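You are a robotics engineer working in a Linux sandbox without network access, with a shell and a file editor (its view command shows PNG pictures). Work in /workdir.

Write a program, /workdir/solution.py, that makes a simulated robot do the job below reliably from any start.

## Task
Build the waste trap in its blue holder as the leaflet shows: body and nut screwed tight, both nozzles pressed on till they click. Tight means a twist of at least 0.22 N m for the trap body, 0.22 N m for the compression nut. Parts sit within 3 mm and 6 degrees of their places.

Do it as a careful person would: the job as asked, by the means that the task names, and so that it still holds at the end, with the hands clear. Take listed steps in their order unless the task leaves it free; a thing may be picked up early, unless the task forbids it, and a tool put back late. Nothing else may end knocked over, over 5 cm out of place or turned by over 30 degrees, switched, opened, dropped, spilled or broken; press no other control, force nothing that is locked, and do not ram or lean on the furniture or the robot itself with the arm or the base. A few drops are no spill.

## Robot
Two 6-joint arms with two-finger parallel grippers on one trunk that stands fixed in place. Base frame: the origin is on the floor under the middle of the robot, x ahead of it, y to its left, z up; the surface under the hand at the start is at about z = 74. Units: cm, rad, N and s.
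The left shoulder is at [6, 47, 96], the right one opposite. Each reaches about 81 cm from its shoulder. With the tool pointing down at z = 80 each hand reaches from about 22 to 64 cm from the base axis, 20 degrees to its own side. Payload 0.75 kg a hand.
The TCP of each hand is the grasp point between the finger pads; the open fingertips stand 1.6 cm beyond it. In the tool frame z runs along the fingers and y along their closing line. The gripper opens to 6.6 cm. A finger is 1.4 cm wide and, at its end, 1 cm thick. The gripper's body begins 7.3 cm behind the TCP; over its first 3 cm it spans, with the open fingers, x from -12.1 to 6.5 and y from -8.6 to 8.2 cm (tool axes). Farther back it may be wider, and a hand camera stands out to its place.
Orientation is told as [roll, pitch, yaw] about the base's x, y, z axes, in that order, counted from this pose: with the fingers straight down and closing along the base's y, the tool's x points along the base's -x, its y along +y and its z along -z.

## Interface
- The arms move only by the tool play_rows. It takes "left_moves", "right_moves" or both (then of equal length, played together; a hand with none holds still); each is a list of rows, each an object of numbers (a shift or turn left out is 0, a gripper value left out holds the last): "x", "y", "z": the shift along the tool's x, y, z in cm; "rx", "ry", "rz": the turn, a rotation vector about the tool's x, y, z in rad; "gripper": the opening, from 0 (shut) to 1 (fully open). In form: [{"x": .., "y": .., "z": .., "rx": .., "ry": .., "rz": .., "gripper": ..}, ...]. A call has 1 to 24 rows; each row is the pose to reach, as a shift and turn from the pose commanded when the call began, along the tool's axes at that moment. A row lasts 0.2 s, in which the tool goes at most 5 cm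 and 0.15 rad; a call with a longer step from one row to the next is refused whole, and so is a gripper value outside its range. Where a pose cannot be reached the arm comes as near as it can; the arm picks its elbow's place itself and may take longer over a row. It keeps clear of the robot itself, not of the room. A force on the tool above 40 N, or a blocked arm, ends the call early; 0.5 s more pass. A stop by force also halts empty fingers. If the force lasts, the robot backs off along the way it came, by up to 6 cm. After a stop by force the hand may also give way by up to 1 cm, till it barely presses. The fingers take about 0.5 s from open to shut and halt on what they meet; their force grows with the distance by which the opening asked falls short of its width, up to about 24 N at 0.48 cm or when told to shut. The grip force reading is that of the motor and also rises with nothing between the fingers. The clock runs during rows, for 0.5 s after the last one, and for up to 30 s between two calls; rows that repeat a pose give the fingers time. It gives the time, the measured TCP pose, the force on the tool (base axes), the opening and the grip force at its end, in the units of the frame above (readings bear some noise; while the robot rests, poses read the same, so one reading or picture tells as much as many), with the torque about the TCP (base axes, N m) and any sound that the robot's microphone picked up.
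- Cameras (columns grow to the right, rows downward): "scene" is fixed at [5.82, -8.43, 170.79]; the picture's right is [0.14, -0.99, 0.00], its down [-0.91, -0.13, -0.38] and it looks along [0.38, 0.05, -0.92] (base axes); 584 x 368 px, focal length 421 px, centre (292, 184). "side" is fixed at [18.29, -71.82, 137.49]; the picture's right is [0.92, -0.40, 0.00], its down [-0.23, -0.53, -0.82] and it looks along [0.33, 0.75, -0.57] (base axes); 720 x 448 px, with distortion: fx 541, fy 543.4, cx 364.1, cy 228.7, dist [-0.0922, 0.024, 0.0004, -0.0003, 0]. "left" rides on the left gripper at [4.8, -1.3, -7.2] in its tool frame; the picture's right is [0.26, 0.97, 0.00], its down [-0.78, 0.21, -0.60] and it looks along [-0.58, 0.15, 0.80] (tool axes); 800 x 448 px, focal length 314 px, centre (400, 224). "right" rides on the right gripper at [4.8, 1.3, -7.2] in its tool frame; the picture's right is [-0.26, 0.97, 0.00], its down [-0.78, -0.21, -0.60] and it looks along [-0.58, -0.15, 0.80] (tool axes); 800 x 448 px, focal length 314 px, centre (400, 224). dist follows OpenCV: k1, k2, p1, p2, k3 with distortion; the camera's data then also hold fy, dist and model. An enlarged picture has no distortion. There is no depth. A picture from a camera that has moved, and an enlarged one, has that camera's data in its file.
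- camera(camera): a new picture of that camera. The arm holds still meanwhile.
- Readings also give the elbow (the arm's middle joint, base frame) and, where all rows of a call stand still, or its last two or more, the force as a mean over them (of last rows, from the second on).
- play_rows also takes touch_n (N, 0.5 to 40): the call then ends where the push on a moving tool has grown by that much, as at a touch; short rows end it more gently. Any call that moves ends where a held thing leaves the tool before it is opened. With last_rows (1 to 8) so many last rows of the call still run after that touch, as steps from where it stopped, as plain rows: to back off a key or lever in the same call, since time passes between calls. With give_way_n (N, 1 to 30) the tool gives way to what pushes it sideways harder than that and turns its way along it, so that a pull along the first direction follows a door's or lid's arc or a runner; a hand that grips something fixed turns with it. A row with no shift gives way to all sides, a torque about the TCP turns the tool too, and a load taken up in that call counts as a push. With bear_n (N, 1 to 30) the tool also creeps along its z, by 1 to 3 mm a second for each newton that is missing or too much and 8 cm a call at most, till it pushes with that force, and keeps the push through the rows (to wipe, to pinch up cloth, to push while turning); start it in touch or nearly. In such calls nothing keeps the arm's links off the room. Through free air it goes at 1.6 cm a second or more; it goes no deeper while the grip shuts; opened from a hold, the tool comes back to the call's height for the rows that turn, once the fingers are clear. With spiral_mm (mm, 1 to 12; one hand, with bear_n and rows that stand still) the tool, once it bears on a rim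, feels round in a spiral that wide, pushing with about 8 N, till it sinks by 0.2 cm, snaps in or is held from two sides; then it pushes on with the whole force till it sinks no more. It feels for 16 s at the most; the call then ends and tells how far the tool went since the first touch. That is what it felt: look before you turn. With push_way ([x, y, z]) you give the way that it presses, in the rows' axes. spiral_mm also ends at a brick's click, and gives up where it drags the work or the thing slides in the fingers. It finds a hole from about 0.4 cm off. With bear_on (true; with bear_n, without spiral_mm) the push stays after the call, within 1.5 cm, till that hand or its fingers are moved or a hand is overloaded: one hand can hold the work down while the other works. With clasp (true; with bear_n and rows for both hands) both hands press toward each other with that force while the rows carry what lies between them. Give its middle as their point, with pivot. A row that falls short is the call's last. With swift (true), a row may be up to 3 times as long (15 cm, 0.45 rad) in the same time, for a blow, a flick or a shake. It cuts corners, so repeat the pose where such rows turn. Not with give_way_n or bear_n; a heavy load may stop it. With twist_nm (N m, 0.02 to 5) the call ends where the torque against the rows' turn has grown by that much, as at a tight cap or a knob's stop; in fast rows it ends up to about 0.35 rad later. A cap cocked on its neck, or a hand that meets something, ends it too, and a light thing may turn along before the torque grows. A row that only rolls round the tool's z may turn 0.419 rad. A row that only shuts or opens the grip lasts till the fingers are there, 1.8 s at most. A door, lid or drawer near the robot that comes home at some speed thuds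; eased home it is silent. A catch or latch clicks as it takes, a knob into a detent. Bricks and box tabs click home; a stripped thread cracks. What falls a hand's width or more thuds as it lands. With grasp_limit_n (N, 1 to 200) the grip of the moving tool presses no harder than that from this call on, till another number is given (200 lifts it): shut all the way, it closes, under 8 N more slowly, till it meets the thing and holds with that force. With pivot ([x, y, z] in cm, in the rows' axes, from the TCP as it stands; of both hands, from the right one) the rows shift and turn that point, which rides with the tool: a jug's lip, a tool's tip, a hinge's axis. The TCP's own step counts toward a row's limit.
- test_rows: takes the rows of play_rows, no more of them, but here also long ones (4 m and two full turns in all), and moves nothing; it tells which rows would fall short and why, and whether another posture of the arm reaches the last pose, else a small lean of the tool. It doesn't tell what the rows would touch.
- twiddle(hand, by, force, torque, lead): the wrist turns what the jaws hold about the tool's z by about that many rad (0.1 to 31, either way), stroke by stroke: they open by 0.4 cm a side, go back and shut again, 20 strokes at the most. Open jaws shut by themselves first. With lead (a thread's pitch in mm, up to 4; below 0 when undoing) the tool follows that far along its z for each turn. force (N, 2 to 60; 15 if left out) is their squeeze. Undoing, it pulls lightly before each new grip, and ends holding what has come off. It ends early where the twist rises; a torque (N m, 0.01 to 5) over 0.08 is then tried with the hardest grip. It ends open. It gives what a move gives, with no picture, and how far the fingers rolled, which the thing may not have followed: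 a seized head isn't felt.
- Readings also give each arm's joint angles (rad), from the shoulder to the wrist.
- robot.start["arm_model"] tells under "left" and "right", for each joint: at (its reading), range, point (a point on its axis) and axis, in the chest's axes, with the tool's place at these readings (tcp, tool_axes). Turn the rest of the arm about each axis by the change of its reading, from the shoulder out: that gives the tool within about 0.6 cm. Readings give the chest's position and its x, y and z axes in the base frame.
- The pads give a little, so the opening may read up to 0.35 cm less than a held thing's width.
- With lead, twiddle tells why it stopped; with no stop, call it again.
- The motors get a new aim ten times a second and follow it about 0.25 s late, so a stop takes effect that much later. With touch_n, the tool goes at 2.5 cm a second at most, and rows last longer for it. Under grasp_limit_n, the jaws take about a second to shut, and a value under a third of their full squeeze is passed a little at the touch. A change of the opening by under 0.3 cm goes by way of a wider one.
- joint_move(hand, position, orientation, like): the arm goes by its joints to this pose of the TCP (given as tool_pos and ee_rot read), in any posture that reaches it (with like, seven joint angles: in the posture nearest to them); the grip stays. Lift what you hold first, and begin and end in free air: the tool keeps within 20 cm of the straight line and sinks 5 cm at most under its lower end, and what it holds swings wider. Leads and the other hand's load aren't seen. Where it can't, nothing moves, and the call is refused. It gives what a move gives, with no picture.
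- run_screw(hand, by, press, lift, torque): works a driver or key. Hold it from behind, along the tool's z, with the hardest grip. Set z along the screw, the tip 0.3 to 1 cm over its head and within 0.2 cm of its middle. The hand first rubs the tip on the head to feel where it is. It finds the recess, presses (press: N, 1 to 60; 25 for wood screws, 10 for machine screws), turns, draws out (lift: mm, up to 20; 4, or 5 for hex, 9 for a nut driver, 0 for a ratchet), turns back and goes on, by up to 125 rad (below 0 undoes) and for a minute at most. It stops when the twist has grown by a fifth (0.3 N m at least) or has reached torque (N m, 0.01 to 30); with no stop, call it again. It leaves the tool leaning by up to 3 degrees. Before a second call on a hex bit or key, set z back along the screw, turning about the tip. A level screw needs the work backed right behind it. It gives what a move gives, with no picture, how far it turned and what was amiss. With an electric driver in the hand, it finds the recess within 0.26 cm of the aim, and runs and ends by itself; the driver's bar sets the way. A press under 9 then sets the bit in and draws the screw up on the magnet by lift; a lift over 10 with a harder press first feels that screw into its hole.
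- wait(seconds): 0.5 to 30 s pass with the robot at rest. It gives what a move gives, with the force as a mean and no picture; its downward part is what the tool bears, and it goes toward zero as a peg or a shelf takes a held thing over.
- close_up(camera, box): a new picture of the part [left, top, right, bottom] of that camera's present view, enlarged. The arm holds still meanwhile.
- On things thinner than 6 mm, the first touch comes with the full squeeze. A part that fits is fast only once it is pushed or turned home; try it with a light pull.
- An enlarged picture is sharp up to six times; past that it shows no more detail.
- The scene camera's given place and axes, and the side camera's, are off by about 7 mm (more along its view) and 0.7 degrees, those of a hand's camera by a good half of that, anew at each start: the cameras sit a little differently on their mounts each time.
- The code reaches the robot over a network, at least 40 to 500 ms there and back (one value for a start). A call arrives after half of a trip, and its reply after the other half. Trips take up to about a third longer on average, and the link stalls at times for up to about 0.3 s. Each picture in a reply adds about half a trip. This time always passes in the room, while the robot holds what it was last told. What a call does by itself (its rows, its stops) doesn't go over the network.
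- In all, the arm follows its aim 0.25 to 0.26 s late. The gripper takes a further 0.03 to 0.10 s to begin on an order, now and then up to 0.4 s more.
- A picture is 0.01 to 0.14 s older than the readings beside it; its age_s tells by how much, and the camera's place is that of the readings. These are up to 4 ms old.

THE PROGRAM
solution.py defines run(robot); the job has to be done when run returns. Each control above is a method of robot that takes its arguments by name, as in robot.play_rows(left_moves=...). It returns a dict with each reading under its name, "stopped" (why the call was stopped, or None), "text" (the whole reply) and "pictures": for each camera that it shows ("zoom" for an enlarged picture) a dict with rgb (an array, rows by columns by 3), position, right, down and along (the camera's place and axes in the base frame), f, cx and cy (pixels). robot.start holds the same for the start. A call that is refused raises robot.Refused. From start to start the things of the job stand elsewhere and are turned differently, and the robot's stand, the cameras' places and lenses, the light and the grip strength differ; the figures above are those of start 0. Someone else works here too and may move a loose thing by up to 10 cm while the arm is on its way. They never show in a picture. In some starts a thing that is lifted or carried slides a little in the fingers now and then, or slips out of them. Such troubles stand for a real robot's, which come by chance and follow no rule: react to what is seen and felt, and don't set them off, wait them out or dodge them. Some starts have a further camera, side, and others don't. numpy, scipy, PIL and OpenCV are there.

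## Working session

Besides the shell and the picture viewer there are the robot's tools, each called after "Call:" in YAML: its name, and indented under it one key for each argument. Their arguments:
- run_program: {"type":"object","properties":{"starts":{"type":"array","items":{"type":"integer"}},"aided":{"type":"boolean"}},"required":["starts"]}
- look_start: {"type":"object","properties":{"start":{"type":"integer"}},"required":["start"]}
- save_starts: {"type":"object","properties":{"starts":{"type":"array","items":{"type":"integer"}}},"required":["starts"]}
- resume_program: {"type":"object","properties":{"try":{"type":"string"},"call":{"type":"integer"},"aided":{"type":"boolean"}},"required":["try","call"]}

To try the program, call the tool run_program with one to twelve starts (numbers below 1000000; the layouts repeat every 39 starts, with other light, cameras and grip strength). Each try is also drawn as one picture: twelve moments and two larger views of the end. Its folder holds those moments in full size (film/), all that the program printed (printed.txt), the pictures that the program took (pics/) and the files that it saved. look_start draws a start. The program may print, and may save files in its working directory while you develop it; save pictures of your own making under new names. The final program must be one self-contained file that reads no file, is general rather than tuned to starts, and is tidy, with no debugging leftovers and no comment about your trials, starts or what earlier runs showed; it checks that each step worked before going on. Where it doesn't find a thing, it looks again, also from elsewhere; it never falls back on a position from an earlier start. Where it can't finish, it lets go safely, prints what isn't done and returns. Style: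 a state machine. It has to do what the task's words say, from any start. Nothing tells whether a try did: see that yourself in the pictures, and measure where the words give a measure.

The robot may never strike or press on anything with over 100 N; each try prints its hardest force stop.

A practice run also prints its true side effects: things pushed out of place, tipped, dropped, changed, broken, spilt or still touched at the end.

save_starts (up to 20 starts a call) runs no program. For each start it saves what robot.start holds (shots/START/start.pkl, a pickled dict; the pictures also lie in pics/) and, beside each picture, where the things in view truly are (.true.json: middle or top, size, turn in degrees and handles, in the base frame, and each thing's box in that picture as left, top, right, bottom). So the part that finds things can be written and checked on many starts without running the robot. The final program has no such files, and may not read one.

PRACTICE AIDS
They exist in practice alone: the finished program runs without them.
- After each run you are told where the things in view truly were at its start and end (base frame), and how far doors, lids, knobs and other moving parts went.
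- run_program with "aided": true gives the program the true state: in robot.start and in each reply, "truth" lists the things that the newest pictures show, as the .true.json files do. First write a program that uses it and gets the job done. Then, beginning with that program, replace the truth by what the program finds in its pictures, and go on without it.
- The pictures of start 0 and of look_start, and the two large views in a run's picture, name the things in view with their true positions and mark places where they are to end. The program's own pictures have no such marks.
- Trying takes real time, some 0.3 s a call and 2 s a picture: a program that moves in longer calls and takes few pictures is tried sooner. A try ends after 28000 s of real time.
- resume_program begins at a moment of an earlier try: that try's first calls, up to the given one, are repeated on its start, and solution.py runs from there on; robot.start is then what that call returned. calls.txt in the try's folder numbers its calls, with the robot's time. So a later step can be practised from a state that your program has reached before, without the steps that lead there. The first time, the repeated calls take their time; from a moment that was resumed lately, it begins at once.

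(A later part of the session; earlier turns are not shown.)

```bash
cd /workdir; ls; ls dev; wc -l dev/p*.py; cat dev/mk.sh; tail -5 solution.py
```

```text
dev
pics
runs
shots
solution.py
start0
P.json
ba.py
bak
br.sh
d2.sh
data.py
devhook.py
dry.py
ed.py
exp1.py
gen.py
kin.py
lg.sh
lib.py
mk.sh
mont.py
mv.py
nt.py
old
p0_head.py
p1_solid.py
p2_fit.py
p3_steps.py
p4_shapes.py
p5_find.py
p6_linkage.py
p7_arm.py
p8_room.py
p9_plan.py
pa_job.py
plantest.py
pt.sh
replay.py
rooms
rt.py
sh.py
shapes0.py
show.py
smoke.py
tr.py
viz.py
why.py
xlib.py
   105 dev/p0_head.py
   158 dev/p1_solid.py
   284 dev/p2_fit.py
    38 dev/p3_steps.py
    81 dev/p4_shapes.py
   226 dev/p5_find.py
    55 dev/p6_linkage.py
   202 dev/p7_arm.py
   164 dev/p8_room.py
   280 dev/p9_plan.py
   507 dev/pa_job.py
    32 dev/plantest.py
  2132 total
#!/bin/bash
# mk.sh final | mk.sh [checkpoint]
cd /workdir/dev; cat p[0-9a-z]_*.py > lib.py
if [ "$1" = final ]; then cp lib.py ../solution.py; else cat lib.py devhook.py > ../solution.py; [ -n "$1" ] && echo "RESUME='$1'" >> ../solution.py; fi
python3 -c "import ast;ast.parse(open('/workdir/solution.py').read())"
        if CHOICE: DROP.extend(DICE[0].choice(CHOICE[1],CHOICE[0],replace=False).tolist()); log('drops',DROP)
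        JOB[0]=job; job.run(getattr(job,first))
    except Exception: log(traceback.format_exc())
RESUME=None; CHOICE=None
DROP=['bottom']; STOP='bottom'
```

```bash
cd /workdir/dev; cat p0_head.py p3_steps.py p4_shapes.py p7_arm.py
```

```text
"""Builds the waste trap in its holder, step by step as the leaflet shows.

Units are cm, rad, N and s. Poses are 4 x 4 matrices in the base frame unless said otherwise.
"""
import functools
import itertools

import cv2
import numpy as np
from scipy import ndimage
from scipy.spatial import ConvexHull
from scipy.spatial.transform import Rotation

TABLE = 74.0
UP = np.array([0.0, 0.0, 1.0])


class Trouble(Exception):
    """Something has not gone as it should."""


# ---------------------------------------------------------------- poses

def rot_x(a):
    c, s = np.cos(a), np.sin(a)
    return np.array([[1, 0, 0], [0, c, -s], [0, s, c]])


def rot_y(a):
    c, s = np.cos(a), np.sin(a)
    return np.array([[c, 0, s], [0, 1, 0], [-s, 0, c]])


def rot_z(a):
    c, s = np.cos(a), np.sin(a)
    return np.array([[c, -s, 0], [s, c, 0], [0, 0, 1]])


def rot_exp(w):
    return cv2.Rodrigues(np.array(w, float))[0]


def rot_log(R):
    return Rotation.from_matrix(R).as_rotvec()


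def pose(p=(0, 0, 0), R=None):
    T = np.eye(4)
    T[:3, 3] = p
    if R is not None:
        T[:3, :3] = R
    return T


def inverse(T):
    return pose(-T[:3, :3].T @ T[:3, 3], T[:3, :3].T)


def carry(T, points):
    return np.asarray(points, float) @ T[:3, :3].T + T[:3, 3]


def twist(T):
    """Shift and rotation vector of a pose, as six numbers."""
    return np.concatenate([T[:3, 3], rot_log(T[:3, :3])])


def untwist(x):
    return pose(x[:3], rot_exp(x[3:]))


def adjoint(T):
    """Carries a small shift and turn from the axes of the pose T into those of its parent."""
    R = T[:3, :3]
    return np.block([[R, np.cross(T[:3, 3], R.T).T], [np.zeros((3, 3)), R]])


def shifted(T, d):
    return pose(T[:3, 3] + d, T[:3, :3])


def unit(v):
    v = np.asarray(v, float)
    return v / (np.linalg.norm(v, axis=-1, keepdims=True) + 1e-12)


def wrap(a, period=2 * np.pi):
    return (a + period / 2) % period - period / 2


def swing(a, b):
    """The smallest rotation that takes direction a to direction b."""
    a, b = unit(a), unit(b)
    n = np.cross(a, b)
    return rot_exp(unit(n) * np.arctan2(np.linalg.norm(n), a @ b))


def heading(T):
    return np.arctan2(T[1, 0], T[0, 0])


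def lean(T):
    return np.arccos(np.clip(T[2, 2], -1, 1))


# ---------------------------------------------------------------- what the leaflet shows

TURNS = np.arange(24) * np.pi / 12
THREAD_PITCH, THREAD_ANGLE, TIGHT = 0.31, 15.865, 0.38
ACROSS = -np.pi / 2


class Step:
    """A part's place on its base, by the heights of its foot there.

    It meets the base at entry and may be let go below caught. The hand takes it down to rest, and it ends
    at seat. It may go in at any of the yaws, which are counted from the holder."""

    def __init__(self, name, base, heights, aside=0.0, yaws=TURNS, stride=0.6, fastening=None):
        self.name, self.base, self.aside, self.yaws = name, base, aside, yaws
        self.entry, self.caught, self.rest, self.seat = heights
        self.stride, self.fastening = stride, fastening


PIPE = Step("pipe", "body", (8.55, 7.0, 4.0, 4.0), yaws=(ACROSS, -ACROSS), stride=1.0)
STEPS = (
    Step("bottom", "holder", (2.82, 2.4, 1.2, 1.2), yaws=TURNS[::4], stride=0.8),
    Step("catcher", "bottom", (5.6, 5.2, 2.1, 2.1), stride=0.9),
    Step("seal", "bottom", (5.6, 5.2, 4.0, 4.0)),
    Step("body", "bottom", (5.6, 5.48, 5.28, 4.5), yaws=(ACROSS + THREAD_ANGLE,), fastening="thread"),
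    Step("cone", "body", (7.8, 7.95, 7.6, 7.42)),
    Step("nut", "body", (8.25, 7.6, 7.32, 6.47), fastening="thread"),
    PIPE,
    Step("valve", "pipe", (9.5, 9.2, 8.0, 8.0), aside=4.8),
    Step("valve", "pipe", (9.5, 9.2, 8.0, 8.0), aside=-4.8),
    Step("nozzle", "pipe", (10.8, 9.25, 9.0, 8.55), aside=4.8, fastening="click"),
    Step("nozzle", "pipe", (10.8, 9.25, 9.0, 8.55), aside=-4.8, fastening="click"),
    Step("washer", "pipe", (11.5, 11.38, 11.0, 10.77)),
)
# How high above its rest each part comes in from the side.
LIFT = {step.name: step.entry + 2.0 - step.rest for step in STEPS}


# ---------------------------------------------------------------- the things of the job, z = 0 at the foot

def turned(paint, *profile, at=None):
    return Lathe(profile, paint, at)


def holder_shape():
    wall = [(3.92, 1.2), (3.92, 2.82), (2.8, 2.82), (2.61, 2.65), (2.61, 1.2)]
    sides = [Block([(*hexagon(r)[j], z) for r, z in wall for j in (k - 1, k)], SLATE) for k in range(6)]
    screws = [turned(STEEL, (0, 1.1), (0.3, 1.1), (0.3, 1.42), (0, 1.42), at=pose((x, y, 0)))
              for x in (-4, 4) for y in (-5, 5)]
    return Solid(box(-4.98, 4.98, -5.97, 5.97, 0, 1.2, SLATE), *sides, *screws)


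def leaflet_shape():
    """A sheet that leans back from its foot; only its lower edges stand out against the table."""
    sheet = [[(0.525 * z + back, y, z) for back in (0, 0.3) for z in heights for y in (-21, 21)]
             for heights in ((0.1, 10), (10, 26.3))]
    return Solid(Block(sheet[0], WHITE, [(0, 1), (0, 2), (1, 3)]), Block(sheet[1], WHITE, []))


def body_shape():
    shell = turned(WHITE, (2.9, 0), (2.9, 5.77), (2.2, 5.77), (2.2, 7.8), (1.89, 7.8), (1.64, 7.35),
                   (1.64, 5.5), (2.5, 5.5), (2.5, 0))
    outlet = turned(WHITE, (0, 2.51), (1.6, 2.51), (1.6, 4.52), (1.95, 4.52), (1.95, 6), (1.33, 6), (1.33, 3),
                    (0, 3), at=pose((0, 0, 3.48), rot_y(np.pi / 2)))
    return Solid(shell, outlet)


def pipe_shape():
    tube = turned(WHITE, (1.28, 0), (1.6, 0), (1.6, 10.03), (2.1, 10.03), (2.1, 11.5), (1.28, 11.5))
    sockets = [turned(WHITE, (0, 6.4), (1.255, 6.4), (1.255, 9.5), (0.86, 9.5), (0.86, 8), (0, 8),
                      at=pose((side * 4.8, 0, 0))) for side in (-1, 1)]
    arms = [turned(WHITE, (0, 1.36), (0.91, 1.36), (0.91, 3.9), (0, 3.9),
                   at=pose((0, 0, 7), rot_y(side * np.pi / 2))) for side in (-1, 1)]
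    return Solid(tube, *sockets, *arms)


def finger_shape(side):
    """One finger in the tool frame, with y counted from its pad."""
    mirror = [1, side, 1]
    blade = [(0.87, -0.04, 1.6), (0.87, 0.16, 1.6), (-0.11, -0.04, 1.6), (-0.11, 0.16, 1.6),
             (1.78, 0.4, -3), (1.78, 2.18, -3), (-2.11, 0.51, -4), (-2.11, 2.2, -4)]
    root = [(1.8, 0.5, -3), (1.8, 2.3, -3), (-2.3, 0.6, -4), (-2.3, 2.3, -4),
            (-3.4, 0.8, -7.3), (-3.4, 2.4, -7.3), (2.2, 0.7, -7.3), (2.2, 2.4, -7.3)]
    knuckle = [(2 + 1.25 * np.cos(t), y, 1.25 * np.sin(t) - 5.6) for t in np.arange(10) * np.pi / 5
               for y in (0.55, 2.35)]
    return Solid(Block(np.multiply(blade, mirror), BLACK, [(1, 5), (0, 2), (2, 6)]),
                 Block(np.multiply(root, mirror), BLACK, []), Block(np.multiply(knuckle, mirror), BLACK, []))


FINGERS = {side: finger_shape(side) for side in (1, -1)}

SHAPES = {
    "holder": holder_shape(),
    "mat": Solid(box(-12, 22, -25, 25, -1, -0.5, MAT, [])),
    "neighbours": Solid(*(box(-14, 28, side * near, side * 70, 0, high, NOTHING)
                          for side in (1, -1) for near, high in ((32.5, 2), (37, 8)))),
    "plinth": Solid(box(-20, 19.4, -70, 70, 78, 83.9, NOTHING)),
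    "board": Solid(box(-3.6, 3.6, -19, 19, 0, 0.78, SAGE), box(-3.4, 3.4, 14.15, 15.9, 0.78, 1.58, SAGE),
                   turned(SAGE, (0, 0.78), (1.21, 0.78), (1.21, 2.85), (0, 2.85), at=pose((0, -12.5, 0)))),
    "leaflet": leaflet_shape(),
    "bottom": Solid(turned(WHITE, (0, 2.02), (2.82, 2.02), (2.82, 4.06), (2.44, 4.06), (2.44, 5.6), (2.11, 5.6),
                           (2.11, 2.48), (0, 2.48)), prism(hexagon(2.44), 0, 2.02, WHITE)),
    "catcher": Solid(turned(BLUE, (0, 0), (1.85, 0), (1.97, 0.15), (1.97, 2.28), (1.73, 2.28), (1.73, 0.2),
                            (0.355, 0.2), (0.355, 3.78), (0.65, 3.78), (0.65, 5), (0, 5))),
    "seal": Solid(turned(BLACK, (2.57, 0), (2.825, 0), (2.88, 0.055), (2.88, 0.445), (2.825, 0.5), (2.57, 0.5),
                         (2.515, 0.445), (2.515, 0.055))),
    "body": body_shape(),
    "cone": Solid(turned(RED, (1.65, 0), (1.72, 0), (1.87, 0.45), (2.145, 0.45), (2.145, 0.9), (1.68, 0.9))),
    "nut": Solid(turned(GREY, (2.3, 0), (2.64, 0), (2.64, 2.2), (1.78, 2.2), (1.64, 2.05), (1.64, 1.9),
                        (2.3, 1.9))),
    "pipe": pipe_shape(),
    "valve": Solid(turned(YELLOW, (0, 0), (0.69, 0), (0.8, 0.12), (0.8, 1.47), (0.6, 1.47), (0.6, 2.68),
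                          (0.48, 2.8), (0, 2.8))),
    "nozzle": Solid(turned(GREY, (1.3, 0), (1.62, 0), (1.62, 1.3), (1.02, 1.3), (1.05, 3.8), (0.9, 4.4),
                           (0.68, 4.4), (0.68, 1), (1.3, 1))),
    "washer": Solid(turned(GREEN, (0.95, 0), (1.2, 0), (1.2, 0.73), (1.99, 0.73), (1.99, 1.2), (0.95, 1.2))),
}


# ---------------------------------------------------------------- one arm with its hand and camera

OPEN = 6.6
# Half the dead band that friction gives each joint: the command must lead the joint by this much.
DEAD_BAND = np.array([0.002, 0.0135, 0.007, 0.003, 0.003, 0.002])
# How far the readings may be off: the six joints, the shoulder's place, and the hand on the wrist.
FAULT_SPREAD = np.array([0.008, 0.012, 0.012, 0.035, 0.035, 0.06, 0.4, 0.4, 0.4, 0.1, 0.1, 0.25, 0.005, 0.005, 0.02])
LOCAL_SPREAD = np.array([0.08, 0.08, 0.08, 0.004, 0.004, 0.004])


class Arm:
    """Moves one hand by true poses. Its pictures teach it how these differ from its readings."""

    def __init__(self, robot, side):
        self.robot, self.side = robot, side
        self.held, self.held_width, self.clicked, self.shunned = None, 0.0, False, []
        self.linkage = Linkage(robot.start["arm_model"][side], np.array(robot.start["chest position"]))
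        self.faults, self.fault_spread, self.local_fault = np.zeros(15), np.diag(FAULT_SPREAD ** 2), np.zeros(6)
        self.tool, self.lead, self.trim, self.gains = Frame(np.eye(4)), np.zeros(6), np.zeros(6), np.ones(3)
        self.fingers = [Frame(np.eye(4), self.tool, solid) for solid in FINGERS.values()]
        self.q = np.delete(robot.start[side + "_joint angles"], 2)
        self.fitted_at = self.q
        self.read(robot.start)
        self.mount = inverse(self.linkage.tool(self.q)) @ camera_pose(robot.start["pictures"][side])
        self.camera = Frame(self.mount, self.tool)
        self.home = self.joints(pose((24, np.sign(self.linkage.shoulder[1]) * 45, 106), DOWN))

    def model(self, q, faults):
        return shifted(self.linkage.tool(q + faults[:6]), faults[6:9]) @ untwist(faults[9:])

    def true(self, q):
        """The pose that the tool truly has when the joints read q."""
        return self.model(q, self.faults) @ untwist(self.local_fault)

    def joints(self, T):
        """The joint readings that put the tool truly at T, or None beyond reach."""
        T = T @ inverse(untwist(self.faults[9:]) @ untwist(self.local_fault))
        q = self.linkage.solve(shifted(T, -self.faults[6:9]))
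        return None if q is None else q - self.faults[:6]

    def note(self, reading):
        q = self.linkage.solve(reading)
        if q is not None:
            self.local_fault *= np.exp(-np.abs(q - self.q).max() / 0.4)
            self.q = q
        self.tool.local = self.true(self.q)

    def read(self, reply):
        value = {key[len(self.side) + 1:]: item for key, item in reply.items() if key.startswith(self.side + "_")}
        self.note(pose(value["tool_pos"], Rotation.from_euler("xyz", value["ee_rot"]).as_matrix() @ DOWN))
        self.opening, self.reply = value["opening"], reply
        self.force, self.moment = np.array(value.get("mean force", value["force"])), np.array(value["moment"])
        for sign, finger in zip(FINGERS, self.fingers):
            finger.local = pose((0, sign * self.opening / 2, 0))

    def view(self):
        """A new picture from the hand's camera."""
        picture, before = self.robot.camera(camera=self.side)["pictures"][self.side], self.q
        self.note(camera_pose(picture) @ inverse(self.mount))
        self.lead = self.lead - (self.q - before)
        return View(picture, self.camera, self.gains)

    def find_fingers(self, view):
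        """Learns from the open fingers in a view how the camera truly sits on the hand."""
        self.camera.believe([0.3, 0.3, 0.4, 0.004, 0.004, 0.004])
        align(view, self.fingers, self.fingers, self.camera)
        fit([view], self.fingers, self.fingers, (8, 4, 2), [self.camera])
        self.camera.believe(None)

    def fault_slopes(self):
        here = inverse(self.model(self.q, self.faults))
        return np.column_stack([twist(here @ self.model(self.q, self.faults + step)) / 1e-4
                                for step in 1e-4 * np.eye(15)])

    def doubt(self):
        """Lets a fit move the tool as far as its true pose is still unknown."""
        slopes = self.fault_slopes()
        self.tool.local = self.model(self.q, self.faults)
        self.tool.believe(slopes @ self.fault_spread @ slopes.T + np.diag(LOCAL_SPREAD ** 2))
        self.tool.local = self.true(self.q)

    def learn(self):
        """Takes the fitted pose of the tool into the estimate of the readings' faults."""
        gain = self.fault_spread @ self.fault_slopes().T @ np.linalg.inv(self.tool.spread)
        self.faults = self.faults + gain @ self.tool.drift()
        self.fault_spread = self.fault_spread + 0.7 * gain @ (self.tool.fitted_spread - self.tool.spread) @ gain.T
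        self.local_fault, self.fitted_at = twist(inverse(self.model(self.q, self.faults)) @ self.tool.T), self.q

    def play(self, path, opening=None, touching=False, **options):
        """Follows joint readings row by row, with the command ahead of each joint by its dead band.

        In free air the command then falls back, so that the joints rest. In touch it stays as a push."""
        last, lead, wanted, commands = self.q, self.lead, np.clip(self.lead, -DEAD_BAND, DEAD_BAND), []
        for q in path:
            moving = np.abs(q - last) > 0.0015
            wanted, last = np.where(moving, np.sign(q - last) * DEAD_BAND, wanted), np.where(moving, q, last)
            lead = wanted if len(path) < 4 else lead + np.clip(wanted - lead, -0.008, 0.008)
            commands.append(q + lead)
        if path and not touching:
            commands += [commands[-1], commands[-1], path[-1]]
        before, through = self.q, self.command(commands, opening, **options)
        if not touching:
            self.lead = np.where(np.abs(self.q - before) > 0.002, 0.6, 0.0) * self.lead
            if not through:
                raise Trouble(f"the {self.side} hand was stopped on its way")
        return through

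    def command(self, commands, opening=None, **options):
        """Sends joint commands as they are, and tells whether they all ran."""
        for first in range(0, len(commands), 24):
            origin, part = inverse(self.linkage.tool(self.q + self.lead)), commands[first:first + 24]
            grip = {} if opening is None else {"gripper": min(opening / OPEN, 1.0)}
            rows = [dict(zip(("x", "y", "z", "rx", "ry", "rz"), twist(origin @ self.linkage.tool(q)).tolist()), **grip)
                    for q in part]
            self.send("play_rows", **{self.side + "_moves": rows}, **options)
            if self.reply["stopped"]:
                return False
            self.lead = part[-1] - self.q
        return True

    def send(self, control, **arguments):
        self.read(getattr(self.robot, control)(**arguments))
        self.lead = np.zeros(6)
        self.clicked = self.clicked or any(sound in self.reply["text"] for sound in ("click", "snap"))
        if self.held and self.opening < 0.5 * self.held_width:
            raise Trouble(f"the {self.held.name} has left the fingers")

    @property
    def torque(self):
        """The torque of the last joint."""
        return abs(self.moment @ self.linkage.tool(self.q)[:3, 2])

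    def stay(self, opening=None, rows=1, **options):
        """Holds the command as it is, and moves only the fingers."""
        aim, row = self.q + self.lead, {"x": 0.0} if opening is None else {"gripper": min(opening / OPEN, 1.0)}
        self.send("play_rows", **{self.side + "_moves": [row] * rows}, **options)
        self.lead = aim - self.q

    def line(self, T, pace):
        """Joint readings along the straight way to a true pose, as far as the arm reaches."""
        start, turn = self.tool.T, rot_log(self.tool.T[:3, :3].T @ T[:3, :3])
        shift, path = T[:3, 3] - start[:3, 3], []
        count = int(max(np.linalg.norm(shift) / pace, np.linalg.norm(turn) / min(0.06 * pace, 0.1))) + 1
        for share in np.arange(1, count + 1) / count:
            q = self.joints(pose(start[:3, 3] + share * shift, start[:3, :3] @ rot_exp(share * turn)))
            if q is None or not self.linkage.allows(q) or np.abs(q - (path[-1] if path else self.q)).max() > 1:
                break
            path.append(q)
        return path

    def move(self, T, pace=1.5, **options):
        return self.play(self.line(T, pace), **options)

    def sweep(self, *stops):
        """Goes through joint readings by the direct way of the joints, starting and ending gently."""
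        fine = np.vstack([self.q] + [np.linspace(a, b, int(np.abs(b - a).max() / 0.04) + 2)[1:]
                                     for a, b in zip((self.q, *stops), stops)])
        poses = [self.linkage.tool(q) for q in fine]
        steps = np.array([twist(inverse(a) @ b) for a, b in zip(poses, poses[1:])])
        rows = np.maximum(np.linalg.norm(steps[:, :3], axis=1) / 3.8, np.linalg.norm(steps[:, 3:], axis=1) / 0.115)
        gone = np.cumsum(rows) - rows / 2
        times = np.r_[0, np.cumsum(rows / np.minimum(0.25 + 0.3 * np.minimum(gone, rows.sum() - gone), 1))]
        ticks = np.linspace(0, times[-1], int(times[-1]) + 2)[1:]
        return self.play(list(np.column_stack([np.interp(ticks, times, angles) for angles in fine.T])))

    def miss(self, T, point):
        """How far a point of the tool is from where the pose T would put it."""
        return carry(self.tool.T, point) - carry(T, point)

    def settle(self, T, point=(0, 0, 0), across=0.05, height=0.15, tries=6):
        """Corrects small errors of a point of the tool, at last by the light wrist joints alone."""
        for _ in range(tries):
            miss, turn = self.miss(T, point), rot_log(self.tool.T[:3, :3] @ T[:3, :3].T)
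            if abs(miss[2]) > height or np.linalg.norm(miss[:2]) > 0.3 or np.linalg.norm(turn) > 0.025:
                self.move(T)
            elif np.linalg.norm(miss[:2]) > across:
                self.play([self.q + self.wrist_turn(-miss[:2], point)])
            else:
                return True
        return False

    def stroke(self, T, wobble=0):
        """Pushes the held part toward the tool pose T. The wrist alone keeps its foot in line, and wobbles it."""
        foot, wrist = self.held.local[:3, 3], pose(-WRIST * UP)
        if (q := self.joints(T)) is None or np.abs(q - self.q).max() > 0.5:
            raise Trouble("the seat is out of reach")
        axis, path = unit(foot + WRIST * UP), [(self.q + q + self.trim) / 2, q + self.trim]
        turn = min(0.08 * wobble, 0.22, 0.04 / (np.linalg.norm(T[:2, :3] @ axis) + 0.01))
        for phase in np.arange(1, 12 if wobble else 0) * np.pi / 6:
            turned = T @ wrist @ pose(R=rot_exp(turn * np.sin(phase) * axis)) @ inverse(wrist)
            aside = 0.22 * (wobble - 1) * np.array([np.cos(phase), np.sin(phase)])
            path.append(q + self.trim + wrap(self.joints(turned) - q).clip(-0.5, 0.5) + self.wrist_turn(aside, foot))
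        self.play(path + [q + self.trim], touching=True)
        self.trim = np.clip(self.trim + self.wrist_turn(-0.8 * self.miss(T, foot)[:2], foot), -0.04, 0.04)

    def wrist_turn(self, shift, point):
        """The turn of the wrist that shifts a point of the tool sideways by that much."""
        turns = np.eye(6)[3:5]
        slopes = np.column_stack([self.miss(self.true(self.q - 0.001 * turn), point)[:2] / 0.001 for turn in turns])
        return np.linalg.solve(slopes.T @ slopes + 4 * np.eye(2), slopes.T @ shift) @ turns
```

```bash
cd /workdir/dev; cat p8_room.py p9_plan.py
```

```text
# ---------------------------------------------------------------- what is known of the room

PARTS = ("pipe", "body", "bottom", "nut", "nozzle", "nozzle", "catcher", "seal", "cone", "washer", "valve", "valve")
# Stretches of the table, counted from the holder, on which things are looked for.
STRETCH = {"board": ((11, -6), (23, 6)), "leaflet": ((24, -20), (40, 20))}
BENCH = ((-14, -40), (29, 40))
FOUND = 0.3


class Room:
    """The things on the bench, as the scene camera and the hands' cameras have shown them."""

    def __init__(self, robot, arms):
        self.robot, self.arms, self.things, self.holder, self.tumbled = robot, arms, [], None, set()
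        self.scene, self.gains = Frame(camera_pose(robot.start["pictures"]["scene"])), np.ones(3)

    def named(self, name):
        return [thing for thing in self.things if thing.name == name]

    def without(self, *left_out):
        return [thing for thing in self.things if thing not in left_out]

    def loose(self, name=None):
        """The things, of that name or of any, that are neither fixed nor built in."""
        return [thing for thing in self.things
                if name in (None, thing.name) and not thing.built and thing.name not in ("holder", "mat")]

    def spare(self):
        """The parts that aren't built in yet."""
        return [thing for thing in self.loose() if thing.name in PARTS]

    def obstacles(self, *left_out):
        """What a hand must keep clear of, with the work of others beside the mat and the arms' own plinth."""
        around = [Thing("neighbours", self.holder.T), Thing("plinth", np.eye(4))]
        return self.without(*left_out, *self.named("mat")) + around

    def in_sight(self):
        """Everything that a picture may show."""
        return self.things + [finger for arm in self.arms for finger in arm.fingers]

    def stretch(self, name):
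        return self.holder.T[:2, 3] + np.array(STRETCH.get(name, BENCH))

    def overview(self):
        """A sharp view of the bench from the scene camera. The first one begins with finding the holder."""
        whole = self.robot.camera(camera="scene")["pictures"]["scene"]
        if self.holder is None:
            self.gains = mat_gains(whole, self.scene, spread_points((33, -14), (55, 18), 0.7))
            merit, holder = find(View(whole, self.scene, self.gains), "holder", (20, -30), (65, 30), [])
            if merit < FOUND:
                raise Trouble("the holder doesn't show")
            self.holder, self.things = holder, [holder, Thing("mat", np.eye(4), holder)]
        view = View(whole, self.scene)
        pixels = view.project(spread_points(*self.stretch("bench"), 2.0))
        pixels, size = pixels[view.holds(pixels, 0)], view.size / 3
        low, span = pixels.min(axis=0), np.ptp(pixels, axis=0)
        corners = itertools.product(*(np.linspace(a, a + max(b - c, 0), int(b / c) + 1)
                                      for a, b, c in zip(low, span, size)))
        boxes = [np.r_[corner, corner + size].tolist() for corner in np.minimum(list(corners), view.size - size)
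                 if ((pixels > corner) & (pixels < corner + size)).all(axis=1).sum() > 8]
        tiles = [self.robot.close_up(camera="scene", box=box)["pictures"]["zoom"] for box in boxes]
        view = View(mosaic(whole, tiles), self.scene, self.gains)
        view.expose(self.things)
        return view

    def search(self, view, name, stretch=None):
        """Adds the thing of that name to the room if the view shows it."""
        stretch = self.stretch(name) if stretch is None else stretch
        merit, thing = find(view, name, *stretch, self.things, name in self.tumbled)
        if merit < 0.45 and name in ("pipe", "body", "bottom"):
            again = find(view, name, *stretch, self.without(*self.named("leaflet")), name in self.tumbled, 14)
            merit, thing = max((merit, thing), again, key=lambda result: result[0])
        if merit < (FOUND if name in PARTS else 0.15):
            return None
        self.things.append(thing)
        return thing

    def missing(self):
        wanted = ("board", "leaflet") + PARTS
        return [name for i, name in enumerate(wanted) if len(self.named(name)) <= wanted[:i].count(name)]

    def register(self, arm, view, shown):
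        """Searches for the hand's pose in a view, again and again till the things bear one out. Gives its merit."""
        room, best = self.in_sight(), (-1.0, None)
        for seed in range(6):
            arm.doubt()
            spread = arm.tool.spread
            arm.tool.spread = spread * (1 + seed) ** 1.5
            align(view, shown, room, arm.tool, seed)
            fit([view], shown, room, frames=[arm.tool])
            merit = np.mean(sorted(agreement(view, thing, room) for thing in shown)[-4:])
            best = max(best, (merit, arm.tool.T), key=lambda result: result[0])
            if merit > 0.3:
                break
        arm.tool.local, arm.tool.spread = best[1], spread
        return best[0]

    def calibrate(self, overview):
        """Ties the scene camera, both hands and all things together. The hands must face the bench."""
        shown = self.without(*self.named("mat"))
        for thing in shown:
            thing.doubt(3.0, *((0.01, 0.001) if thing.name in FURNITURE else (0.05, 0.02)), 0.1)
        self.scene.believe([0.7] * 3 + [0.012] * 3)
        fit([overview], shown, self.things, (5, 3))
        views = [overview]
        for arm in self.arms:
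            picture = self.robot.camera(camera=arm.side)["pictures"][arm.side]
            mat = carry(self.holder.T, spread_points((-11, -23), (20, 23), 0.8) - TABLE * UP)
            arm.gains = mat_gains(picture, arm.camera, mat, shown + arm.fingers)
            views.append(View(picture, arm.camera, arm.gains))
            arm.find_fingers(views[-1])
            if self.register(arm, views[-1], shown) < 0.25:
                raise Trouble(f"the {arm.side} hand's picture doesn't match the bench")
            views[-1].expose(self.in_sight())
        fit(views, shown, self.in_sight(), (6, 4, 3))
        for arm in self.arms:
            arm.learn()
        self.scene.believe(None)
        self.holder.believe(None)
        return views

    def revise(self, view):
        """Looks in a view for the loose things that it doesn't bear out, and for those that are missing."""
        for thing in self.loose():
            if not thing.parent and agreement(view, thing, self.in_sight()) < 0.15:
                self.things.remove(thing)
                if not self.search(view, thing.name):
                    self.things.append(thing)
        for name in self.missing():
            self.search(view, name)

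    def look(self, arm, *loosened):
        """Takes a picture from a hand, and fits that hand and the things in view to it.

        The loosened things keep the doubt that they were given; the others hardly move."""
        view = arm.view()
        view.expose(self.in_sight())
        eye = view.camera.T
        shown = [thing for thing in self.without(*self.named("mat"))
                 if 0 < (thing.middle - eye[:3, 3]) @ eye[:3, 2] < 45]
        for thing in self.without(*loosened):
            thing.trust()
        arm.doubt()
        if np.abs(arm.q - arm.fitted_at).max() > 0.25:
            align(view, [thing for thing in shown if thing is not arm.held], self.in_sight(), arm.tool)
        fit([view], shown, self.in_sight())
        arm.learn()
        return view

    def pin(self, view, thing):
        """Tries four times the doubt on a thing just fitted to a view, and gives the better agreement."""
        room = self.in_sight()
        near = agreement(view, thing, room), 0.05, thing.local
        thing.spread = 16 * thing.spread
        starts, results = guesses(view, [thing], room, thing), [near]
        align(view, [thing], room, thing)
        for thing.local in [thing.local] + starts:
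            fit([view], [thing], room, (6, 4, 3), [thing])
            drift = thing.drift()
            results.append((agreement(view, thing, room), -0.003 * drift @ np.linalg.solve(thing.spread, drift), thing.local))
        merit, _, thing.local = max(results, key=lambda result: result[0] + result[1])
        return merit


# ---------------------------------------------------------------- keeping clear, and choosing grasps

def lattice(x, y, z, gap):
    return np.array(list(itertools.product(*(np.linspace(a, b, int((b - a) / gap) + 2) for a, b in (x, y, z)))))


def finger_points():
    depths = np.r_[np.arange(1.6, -1, -0.4), np.arange(-1.5, -7.4, -0.8)]
    known = [-7.3, -4, -3, 0, 1.6]
    return np.array([(x, y, z) for z in depths
                     for x in np.linspace(np.interp(z, known, [-3.4, -2.3, -1.9, -0.8, -0.7]),
                                          np.interp(z, known, [3.3, 3.0, 1.8, 1.2, 0.9]), 3)
                     for y in np.interp(z, known, [0.7, 0.5, 0.4, 0, 0]) + np.array([0, np.interp(z, known, [1.8, 1.8, 1.8, 1.2, 1.0])])])


FINGER_POINTS = finger_points()
BODY_POINTS = np.vstack([lattice((-3.3, 2.6), (-8.6, 8.6), (-10.4, -7.2), 2.0),
                         lattice((-4, 3.5), (-4, 4), (-20, -10), 3.0),
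                         lattice((-12.2, -3), (-2.8, 2.8), (-14, -7.3), 2.5),
                         lattice((2.5, 6.6), (-2.8, 2.8), (-11, -6.8), 2.0)])


@functools.lru_cache(64)
def hand_points(opening):
    """Points all over the gripper in the tool frame, and the room that each needs beyond the fingertips'."""
    finger = FINGER_POINTS + [0, opening / 2, 0]
    points = np.vstack([finger, finger * [1, -1, 1], BODY_POINTS])
    return points, np.clip(-0.1 * points[:, 2], 0, 0.8)


def clearances(points, needs, things, enough):
    """How far each point keeps from the things beyond its need, up to enough."""
    least, squares = np.full(len(points), float(enough)), np.einsum("ij,ij->i", points, points)
    for thing in things:
        T = thing.T
        for piece, (middle, radius) in zip(thing.solid.pieces, thing.solid.balls):
            middle = carry(T, middle)
            near = np.flatnonzero(squares - points @ (2 * middle) + middle @ middle < (radius + needs + enough) ** 2)
            if len(near):
                beyond = piece.distance((points[near] - T[:3, 3]) @ T[:3, :3]) - needs[near]
                least[near] = np.minimum(least[near], beyond)
    return least


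def arm_clearance(arm, q, things, enough):
    """How far the whole arm and its load keep from the things and the table at joint readings q."""
    T, (elbow, wrist, _) = arm.true(q), arm.linkage.chain(q)
    points, needs = hand_points(arm.opening)
    load = carry(arm.held.local, arm.held.solid.corners) if arm.held else np.zeros((0, 3))
    points = np.vstack([carry(T, points), carry(T, load), np.linspace(elbow, wrist, 8)])
    needs = np.r_[needs, np.zeros(len(load)), np.full(8, 4.5)]
    return min(clearances(points, needs, things, enough).min(), (points[:, 2] - needs).min() - TABLE)


def climb(arm, q, things):
    """Joint readings, each with its clearance, that lead from q up and into the open in short steps."""
    steps = [(q, arm_clearance(arm, q, things, 3.0))]
    for _ in range(9):
        (q, room), T = steps[-1], arm.true(steps[-1][0])
        inward = unit((arm.linkage.shoulder - T[:3, 3]) * [1, 1, 0])
        slants = [0 * UP, inward, 3 * inward, -inward, np.cross(UP, inward), np.cross(inward, UP)]
        options = [arm.joints(shifted(T, 3 * unit(UP + slant))) for slant in slants] + [q - 0.05 * np.eye(6)[1]]
        rated = [(via, arm_clearance(arm, via, things, 3.0)) for via in options
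                 if via is not None and arm.linkage.allows(via) and np.abs(via - q).max() < 0.4]
        if not (rated := [option for option in rated if option[1] > min(room, 0.8) - 0.3]):
            break
        steps.append(max(rated, key=lambda option: option[1] + 0.15 * arm.true(option[0])[2, 3]))
    return steps


def route(arm, goal, things):
    """Joint readings that lead to goal with as much room as may be, or None: up, across, and down."""
    up, down = climb(arm, arm.q, things), climb(arm, goal, things)
    for wanted in (2.5, 1.5, 0.8):
        for i, j in sorted(itertools.product(range(len(up)), range(len(down))), key=sum):
            (a, room_a), (b, room_b) = up[i], down[j]
            between = np.linspace(a, b, int(np.abs(b - a).max() / 0.05) + 3)[1:-1]
            if min(room_a, room_b) >= wanted and all(arm_clearance(arm, q, things, 3.0) >= wanted for q in between):
                return [q for q, _ in up[1:i + 1] + down[j::-1]]
    return None


# For each part: its width where it is gripped, how high above its foot the fingertips end, and the usual pitch.
GRIPS = {"bottom": (5.64, 2.5, 0.2), "catcher": (1.3, 3.95, 0.1), "seal": (5.76, -0.25, 0.1), "body": (4.4, 6.1, 0.0),
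         "cone": (4.29, 0.28, 0.1), "nut": (5.28, 0.5, 0.0), "pipe": (4.2, 9.9, 0.0), "valve": (1.2, 1.85, 0.2),
         "nozzle": (2.08, 1.6, 0.1), "washer": (3.98, 0.55, 0.1)}
# The width and the height at which a part is gripped from the side of its foot.
FOOT_GRIPS = {"bottom": (5.64, 3.0), "catcher": (3.94, 1.0), "body": (5.8, 0.8), "cone": (4.29, 0.6),
              "nut": (5.28, 0.9), "pipe": (3.2, 2.0), "valve": (1.6, 0.7), "nozzle": (3.24, 0.6), "washer": (3.98, 0.9)}
# How far askew a part may be let go and still right itself.
ASKEW = {"bottom": 0.45, "catcher": 0.6, "seal": 0.6, "body": 0.35, "cone": 1.3, "nut": 0.7, "pipe": 0.0,
         "valve": 0.25, "nozzle": 0.45, "washer": 1.3}
ON_SIDE = 1.42
PINCH, CAMERA = np.array([0.1, 0.0, 1.0]), np.array([4.8, 0.0, -7.2])
# Scores of transfers: below AWKWARD other ways are weighed, and each detour costs DETOUR.
AWKWARD, HOPELESS, DETOUR = -1.8, -6.0, 0.7


class Hold:
    """A grip on a part: the tool's pose in the part's frame, pitched away from the part's axis.

    The fingers stop short of the usual depth by back, and open wider than the part by play.
    At a seat it costs more if the camera can't see the part's foot, or if the hand lies flat or must press aslant."""

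    def __init__(self, name, yaw, pitch, back=0.0, play=1.6):
        self.name, self.yaw, self.pitch = name, yaw, pitch
        self.width, tips, usual = GRIPS[name]
        height = tips + 0.6 * np.cos(pitch) + 0.7 * abs(np.sin(pitch))
        if abs(pitch) > 1.7:
            self.width, height = FOOT_GRIPS.get(name, (self.width, height))
        R = hand_axes(yaw, pitch)
        self.T = pose(height * UP - R @ (PINCH + back * UP), R)
        self.cost = min(abs(pitch - usual), 0.8) + back + 0.4 * (1.6 - play)
        foot = inverse(self.T)[:3, 3] - CAMERA
        self.seat_cost = (3 * max(0.2 + np.arctan2(foot[0], foot[2]), 0) + max(abs(pitch) - 0.8, 0)
                          + (name == "nozzle") * 1.5 * max(abs(pitch) - 0.25, 0))
        self.wide, self.loose = min(self.width + play, OPEN), min(self.width + 0.8, OPEN)

    def variants(self, step):
        return [Hold(self.name, self.yaw + 2 * step * i, self.pitch + step * j, back, play)
                for i in (-1, 0, 1) for j in (-1, 0, 1) for back in (0, 0.3) for play in (1.6, 0.7)]


def sides(thing):
    """The yaws of the grips that close level on a thing as it rests."""
    up = thing.T[2, :3]
    return TURNS if up[2] > 0.8 else TURNS[::2] if up[2] < -0.8 else np.arctan2(up[1], up[0]) + np.array([0, np.pi])


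def holds(thing):
    if lean(thing.T) < FALLEN:
        pitches = (-0.2, 0, 0.1, 0.2, 0.35, 0.5, 0.7, 0.9) + (-0.45, 1.05, 1.2) * int(lean(thing.T) > 0.12)
        return [Hold(thing.name, yaw, pitch) for yaw in TURNS for pitch in pitches]
    return [Hold(thing.name, yaw, sign * pitch, back) for yaw in sides(thing) for sign in (1, -1)
            for pitch in np.arange(0.05, 2.7, 0.1) if abs(pitch - lean(thing.T)) < 1.1 for back in (0, 0.35)]


def away(T):
    """The direction in which a hand leaves the pose T: between upward and backward."""
    return unit(UP - T[:3, 2])


def ease(arm, T, opening, things, rise):
    """From 0 down: how comfortably the hand comes to the pose T from where the shift rise puts it."""
    points, needs = hand_points(opening)
    points, joints = carry(T, points), []
    if T[2, 2] > -0.3 or abs(T[2, 1]) > 0.5 or (over := (points[:, 2] - needs).min() - TABLE) < -0.4:
        return -np.inf
    for shift in (0, rise, 2.5 * UP):
        joints.append(q := arm.joints(shifted(T, shift)))
        if q is None or not arm.linkage.allows(q, 0.04) or np.abs(q - joints[0]).max() > 0.8:
            return -np.inf
    swept = np.vstack([points + share * rise for share in (0, 0.4, 1)])
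    room = min(clearances(swept, np.tile(needs, 3), things, 0.6).min(), over + 0.45)
    strain = np.mean([max(0.8 - q[2], 0) + max(0.5 - q[4], 0) + 0.03 * q[5] ** 2 + 0.1 * q[3] ** 2 for q in joints])
    shunned = sum(np.exp(-np.sum((T - failed) ** 2)) for failed in arm.shunned)
    return 2 * (room - 0.6) + 6 * min(room - 0.1, 0) + 15 * min(over + 0.02, 0) - strain - shunned


def pick_ease(arm, thing, hold, others):
    T = thing.T @ hold.T
    return ease(arm, T, hold.wide, others, 5 * away(T)) - hold.cost


def resting(name, point, R):
    """The pose of a part that rests on the table in the attitude R, with its middle over a point."""
    return dropped(name, pose(point - R @ (SHAPES[name].middle * UP), R))


def gap(thing, others):
    """How far a thing keeps from the others, up to 2 cm."""
    points = carry(thing.T, thing.solid.corners)
    return clearances(points, np.zeros(len(points)), others, 2.0).min()


class Transfer:
    """A way to take a thing to a goal pose with one hand. As a detour, it ends on the table."""

    def __init__(self, score, thing=None, arm=None, hold=None, goal=None, detour=False):
        self.score, self.thing, self.arm, self.hold, self.goal, self.detour = score, thing, arm, hold, goal, detour
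        self.ends = [thing.T @ hold.T, goal @ hold.T] if arm else []


def best_of(ways):
    return max(ways, key=lambda way: way.score, default=Transfer(-np.inf))


class Planner:
    """Finds how to take one thing somewhere, among the others."""

    def __init__(self, arms, holder, thing, others, picks=None):
        self.arms, self.holder, self.thing, self.others = arms, holder, thing, others
        self.picks = picks or self.rated((arm, hold) for hold in holds(thing) for arm in arms)
        for step in (0.065, 0.03):
            if picks is None and self.picks[0][0] < -1.0:
                finer = self.rated((arm, other) for _, arm, hold in self.picks[:6] for other in hold.variants(step))
                self.picks = sorted(self.picks + finer, key=lambda pick: -pick[0])

    def rated(self, grips):
        """The grips as (score, arm, hold), best first."""
        picks = [(pick_ease(arm, self.thing, hold, self.others), arm, hold) for arm, hold in grips]
        return sorted(picks, key=lambda pick: -pick[0])

    def direct(self, goals, detour=False):
        """The easiest transfer to one of the (cost, pose) goals. A fallen trap bottom must be stood up first."""
        name, best, known = self.thing.name, Transfer(-np.inf), {}
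        if name == "bottom" and lean(self.thing.T) > FALLEN and not detour:
            return best
        (costs, poses), rise = map(np.array, zip(*goals)), UP * (3.0 if detour else LIFT[name] + 0.5)
        for score, arm, hold in self.picks:
            scores, tools = score - costs - (0 if detour else hold.seat_cost), poses @ hold.T
            for k in np.flatnonzero((scores > max(best.score, HOPELESS)) & (np.abs(tools[:, 2, 1]) < 0.25)):
                if scores[k] > best.score:
                    if (key := (arm, (tools[k].round(2) + 0.0).tobytes())) not in known:
                        known[key] = ease(arm, tools[k], hold.loose, self.others, rise)
                    if (total := scores[k] + known[key]) <= max(best.score, HOPELESS):
                        continue
                    if detour and gap(Thing(name, poses[k]), self.others) < 1.0:
                        costs[k] = np.inf
                    else:
                        best = Transfer(total, self.thing, arm, hold, poses[k], detour)
        return best

    def spots(self, shoulder, shunned, count):
        """A few free (cost, point) places for the thing, handy for that shoulder and far from the shunned points."""
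        grid, radius, spots = spread_points((-9, -24), (12, 25), 2.0) - TABLE * UP, self.thing.solid.radius, []
        points = carry(self.holder.T, grid[grid[:, 0] > radius - 12.5])
        crowding = sum(np.maximum(17 - np.linalg.norm((points - place)[:, :2], axis=1), 0) for place in shunned)
        crowding -= clearances(points + 0.5 * UP, np.full(len(points), radius + 4), self.others, 0.0) * 2
        stretch = np.maximum(np.abs(np.linalg.norm((points - shoulder)[:, :2], axis=1) - 44) - 6, 0)
        for cost, point in sorted(zip(0.12 * crowding + 0.04 * stretch, points), key=lambda spot: spot[0]):
            if len(spots) < count and all(np.linalg.norm(point - other) > 9 for _, other in spots):
                spots.append((cost, point))
        return spots

    def tipped(self, tilts, rest, turns, heights=(0.0,)):
        """The thing's (cost, pose) over the origin, tilted by so much on its way to the tilt rest."""
        yaws = sides(self.thing) if any(tilts) else (0.0,)
        poses = [(abs(tilt - rest), resting(self.thing.name, 0 * UP, rot_y(tilt) @ rot_z(-yaw)))
                 for tilt in set(tilts) for yaw in yaws]
        return [(cost + 0.2 * height, pose(height * UP, rot_z(turn)) @ T)
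                for cost, T in poses for turn in turns for height in heights]

    def stagings(self, shoulder, *shunned):
        """Transfers to free spots, best first.

        A fallen thing is stood up or laid down head first, if need be askew so that it tips into place."""
        name, tilt, shunned = self.thing.name, lean(self.thing.T), (*shunned, self.holder.T[:3, 3])
        fallen = tilt > FALLEN or abs(self.picks[0][2].pitch) > 1.0
        askew, heights = ASKEW[name] * fallen, (0, 1.5, 3) if fallen and name in RINGS else (0,)
        options = [(self.tipped(np.linspace(0, askew, 3), 0.0, TURNS, heights), self.spots(shoulder, shunned, 5))]
        tilts = np.pi / 2 + np.linspace(0, 0.4 * (tilt > 2.0), 3)
        for arm in self.arms if fallen and name not in RINGS else ():
            spots, back = self.spots(arm.linkage.shoulder, shunned, 2), arm.linkage.bearing(shunned[-1]) + np.pi
            options += [(self.tipped(tilts, np.pi / 2, [back + turn]), spots) for turn in (0, -0.6, 0.6)]
        ways = (self.direct([(cost + extra, shifted(T, point * [1, 1, 0])) for extra, T in goals], True)
                for goals, spots in options for cost, point in spots)
        return sorted((way for way in ways if way.arm), key=lambda way: -way.score)

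    def plan(self, goals, shoulder, detours=2):
        """The first transfer on the easiest way to one of the goals, scored by the hardest on that way."""
        best = self.direct(goals)
        if best.score < AWKWARD and detours and self.picks[0][0] - DETOUR > best.score:
            ways = self.stagings(shoulder)
            for lying in (False, True):
                for way in [way for way in ways if (lean(way.goal) > ON_SIDE) == lying][:4]:
                    if min(way.score, -1.3 * lying) - DETOUR > best.score + 0.3:
                        staged = Thing(self.thing.name, settled(self.thing.name, way.goal))
                        onward = Planner(self.arms, self.holder, staged, self.others).plan(goals, shoulder, detours - 1)
                        way.score = min(way.score, onward.score) - DETOUR
                        best = best_of([best, way])
        return best


def settled(name, T):
    """The pose in which a part comes to rest when it is let go on the table at T."""
    turn = swing(T[:3, 2], UP if lean(T) < ON_SIDE else T[:3, 2] * [1, 1, 0])
    return resting(name, carry(T, SHAPES[name].middle * UP), turn @ T[:3, :3])
```

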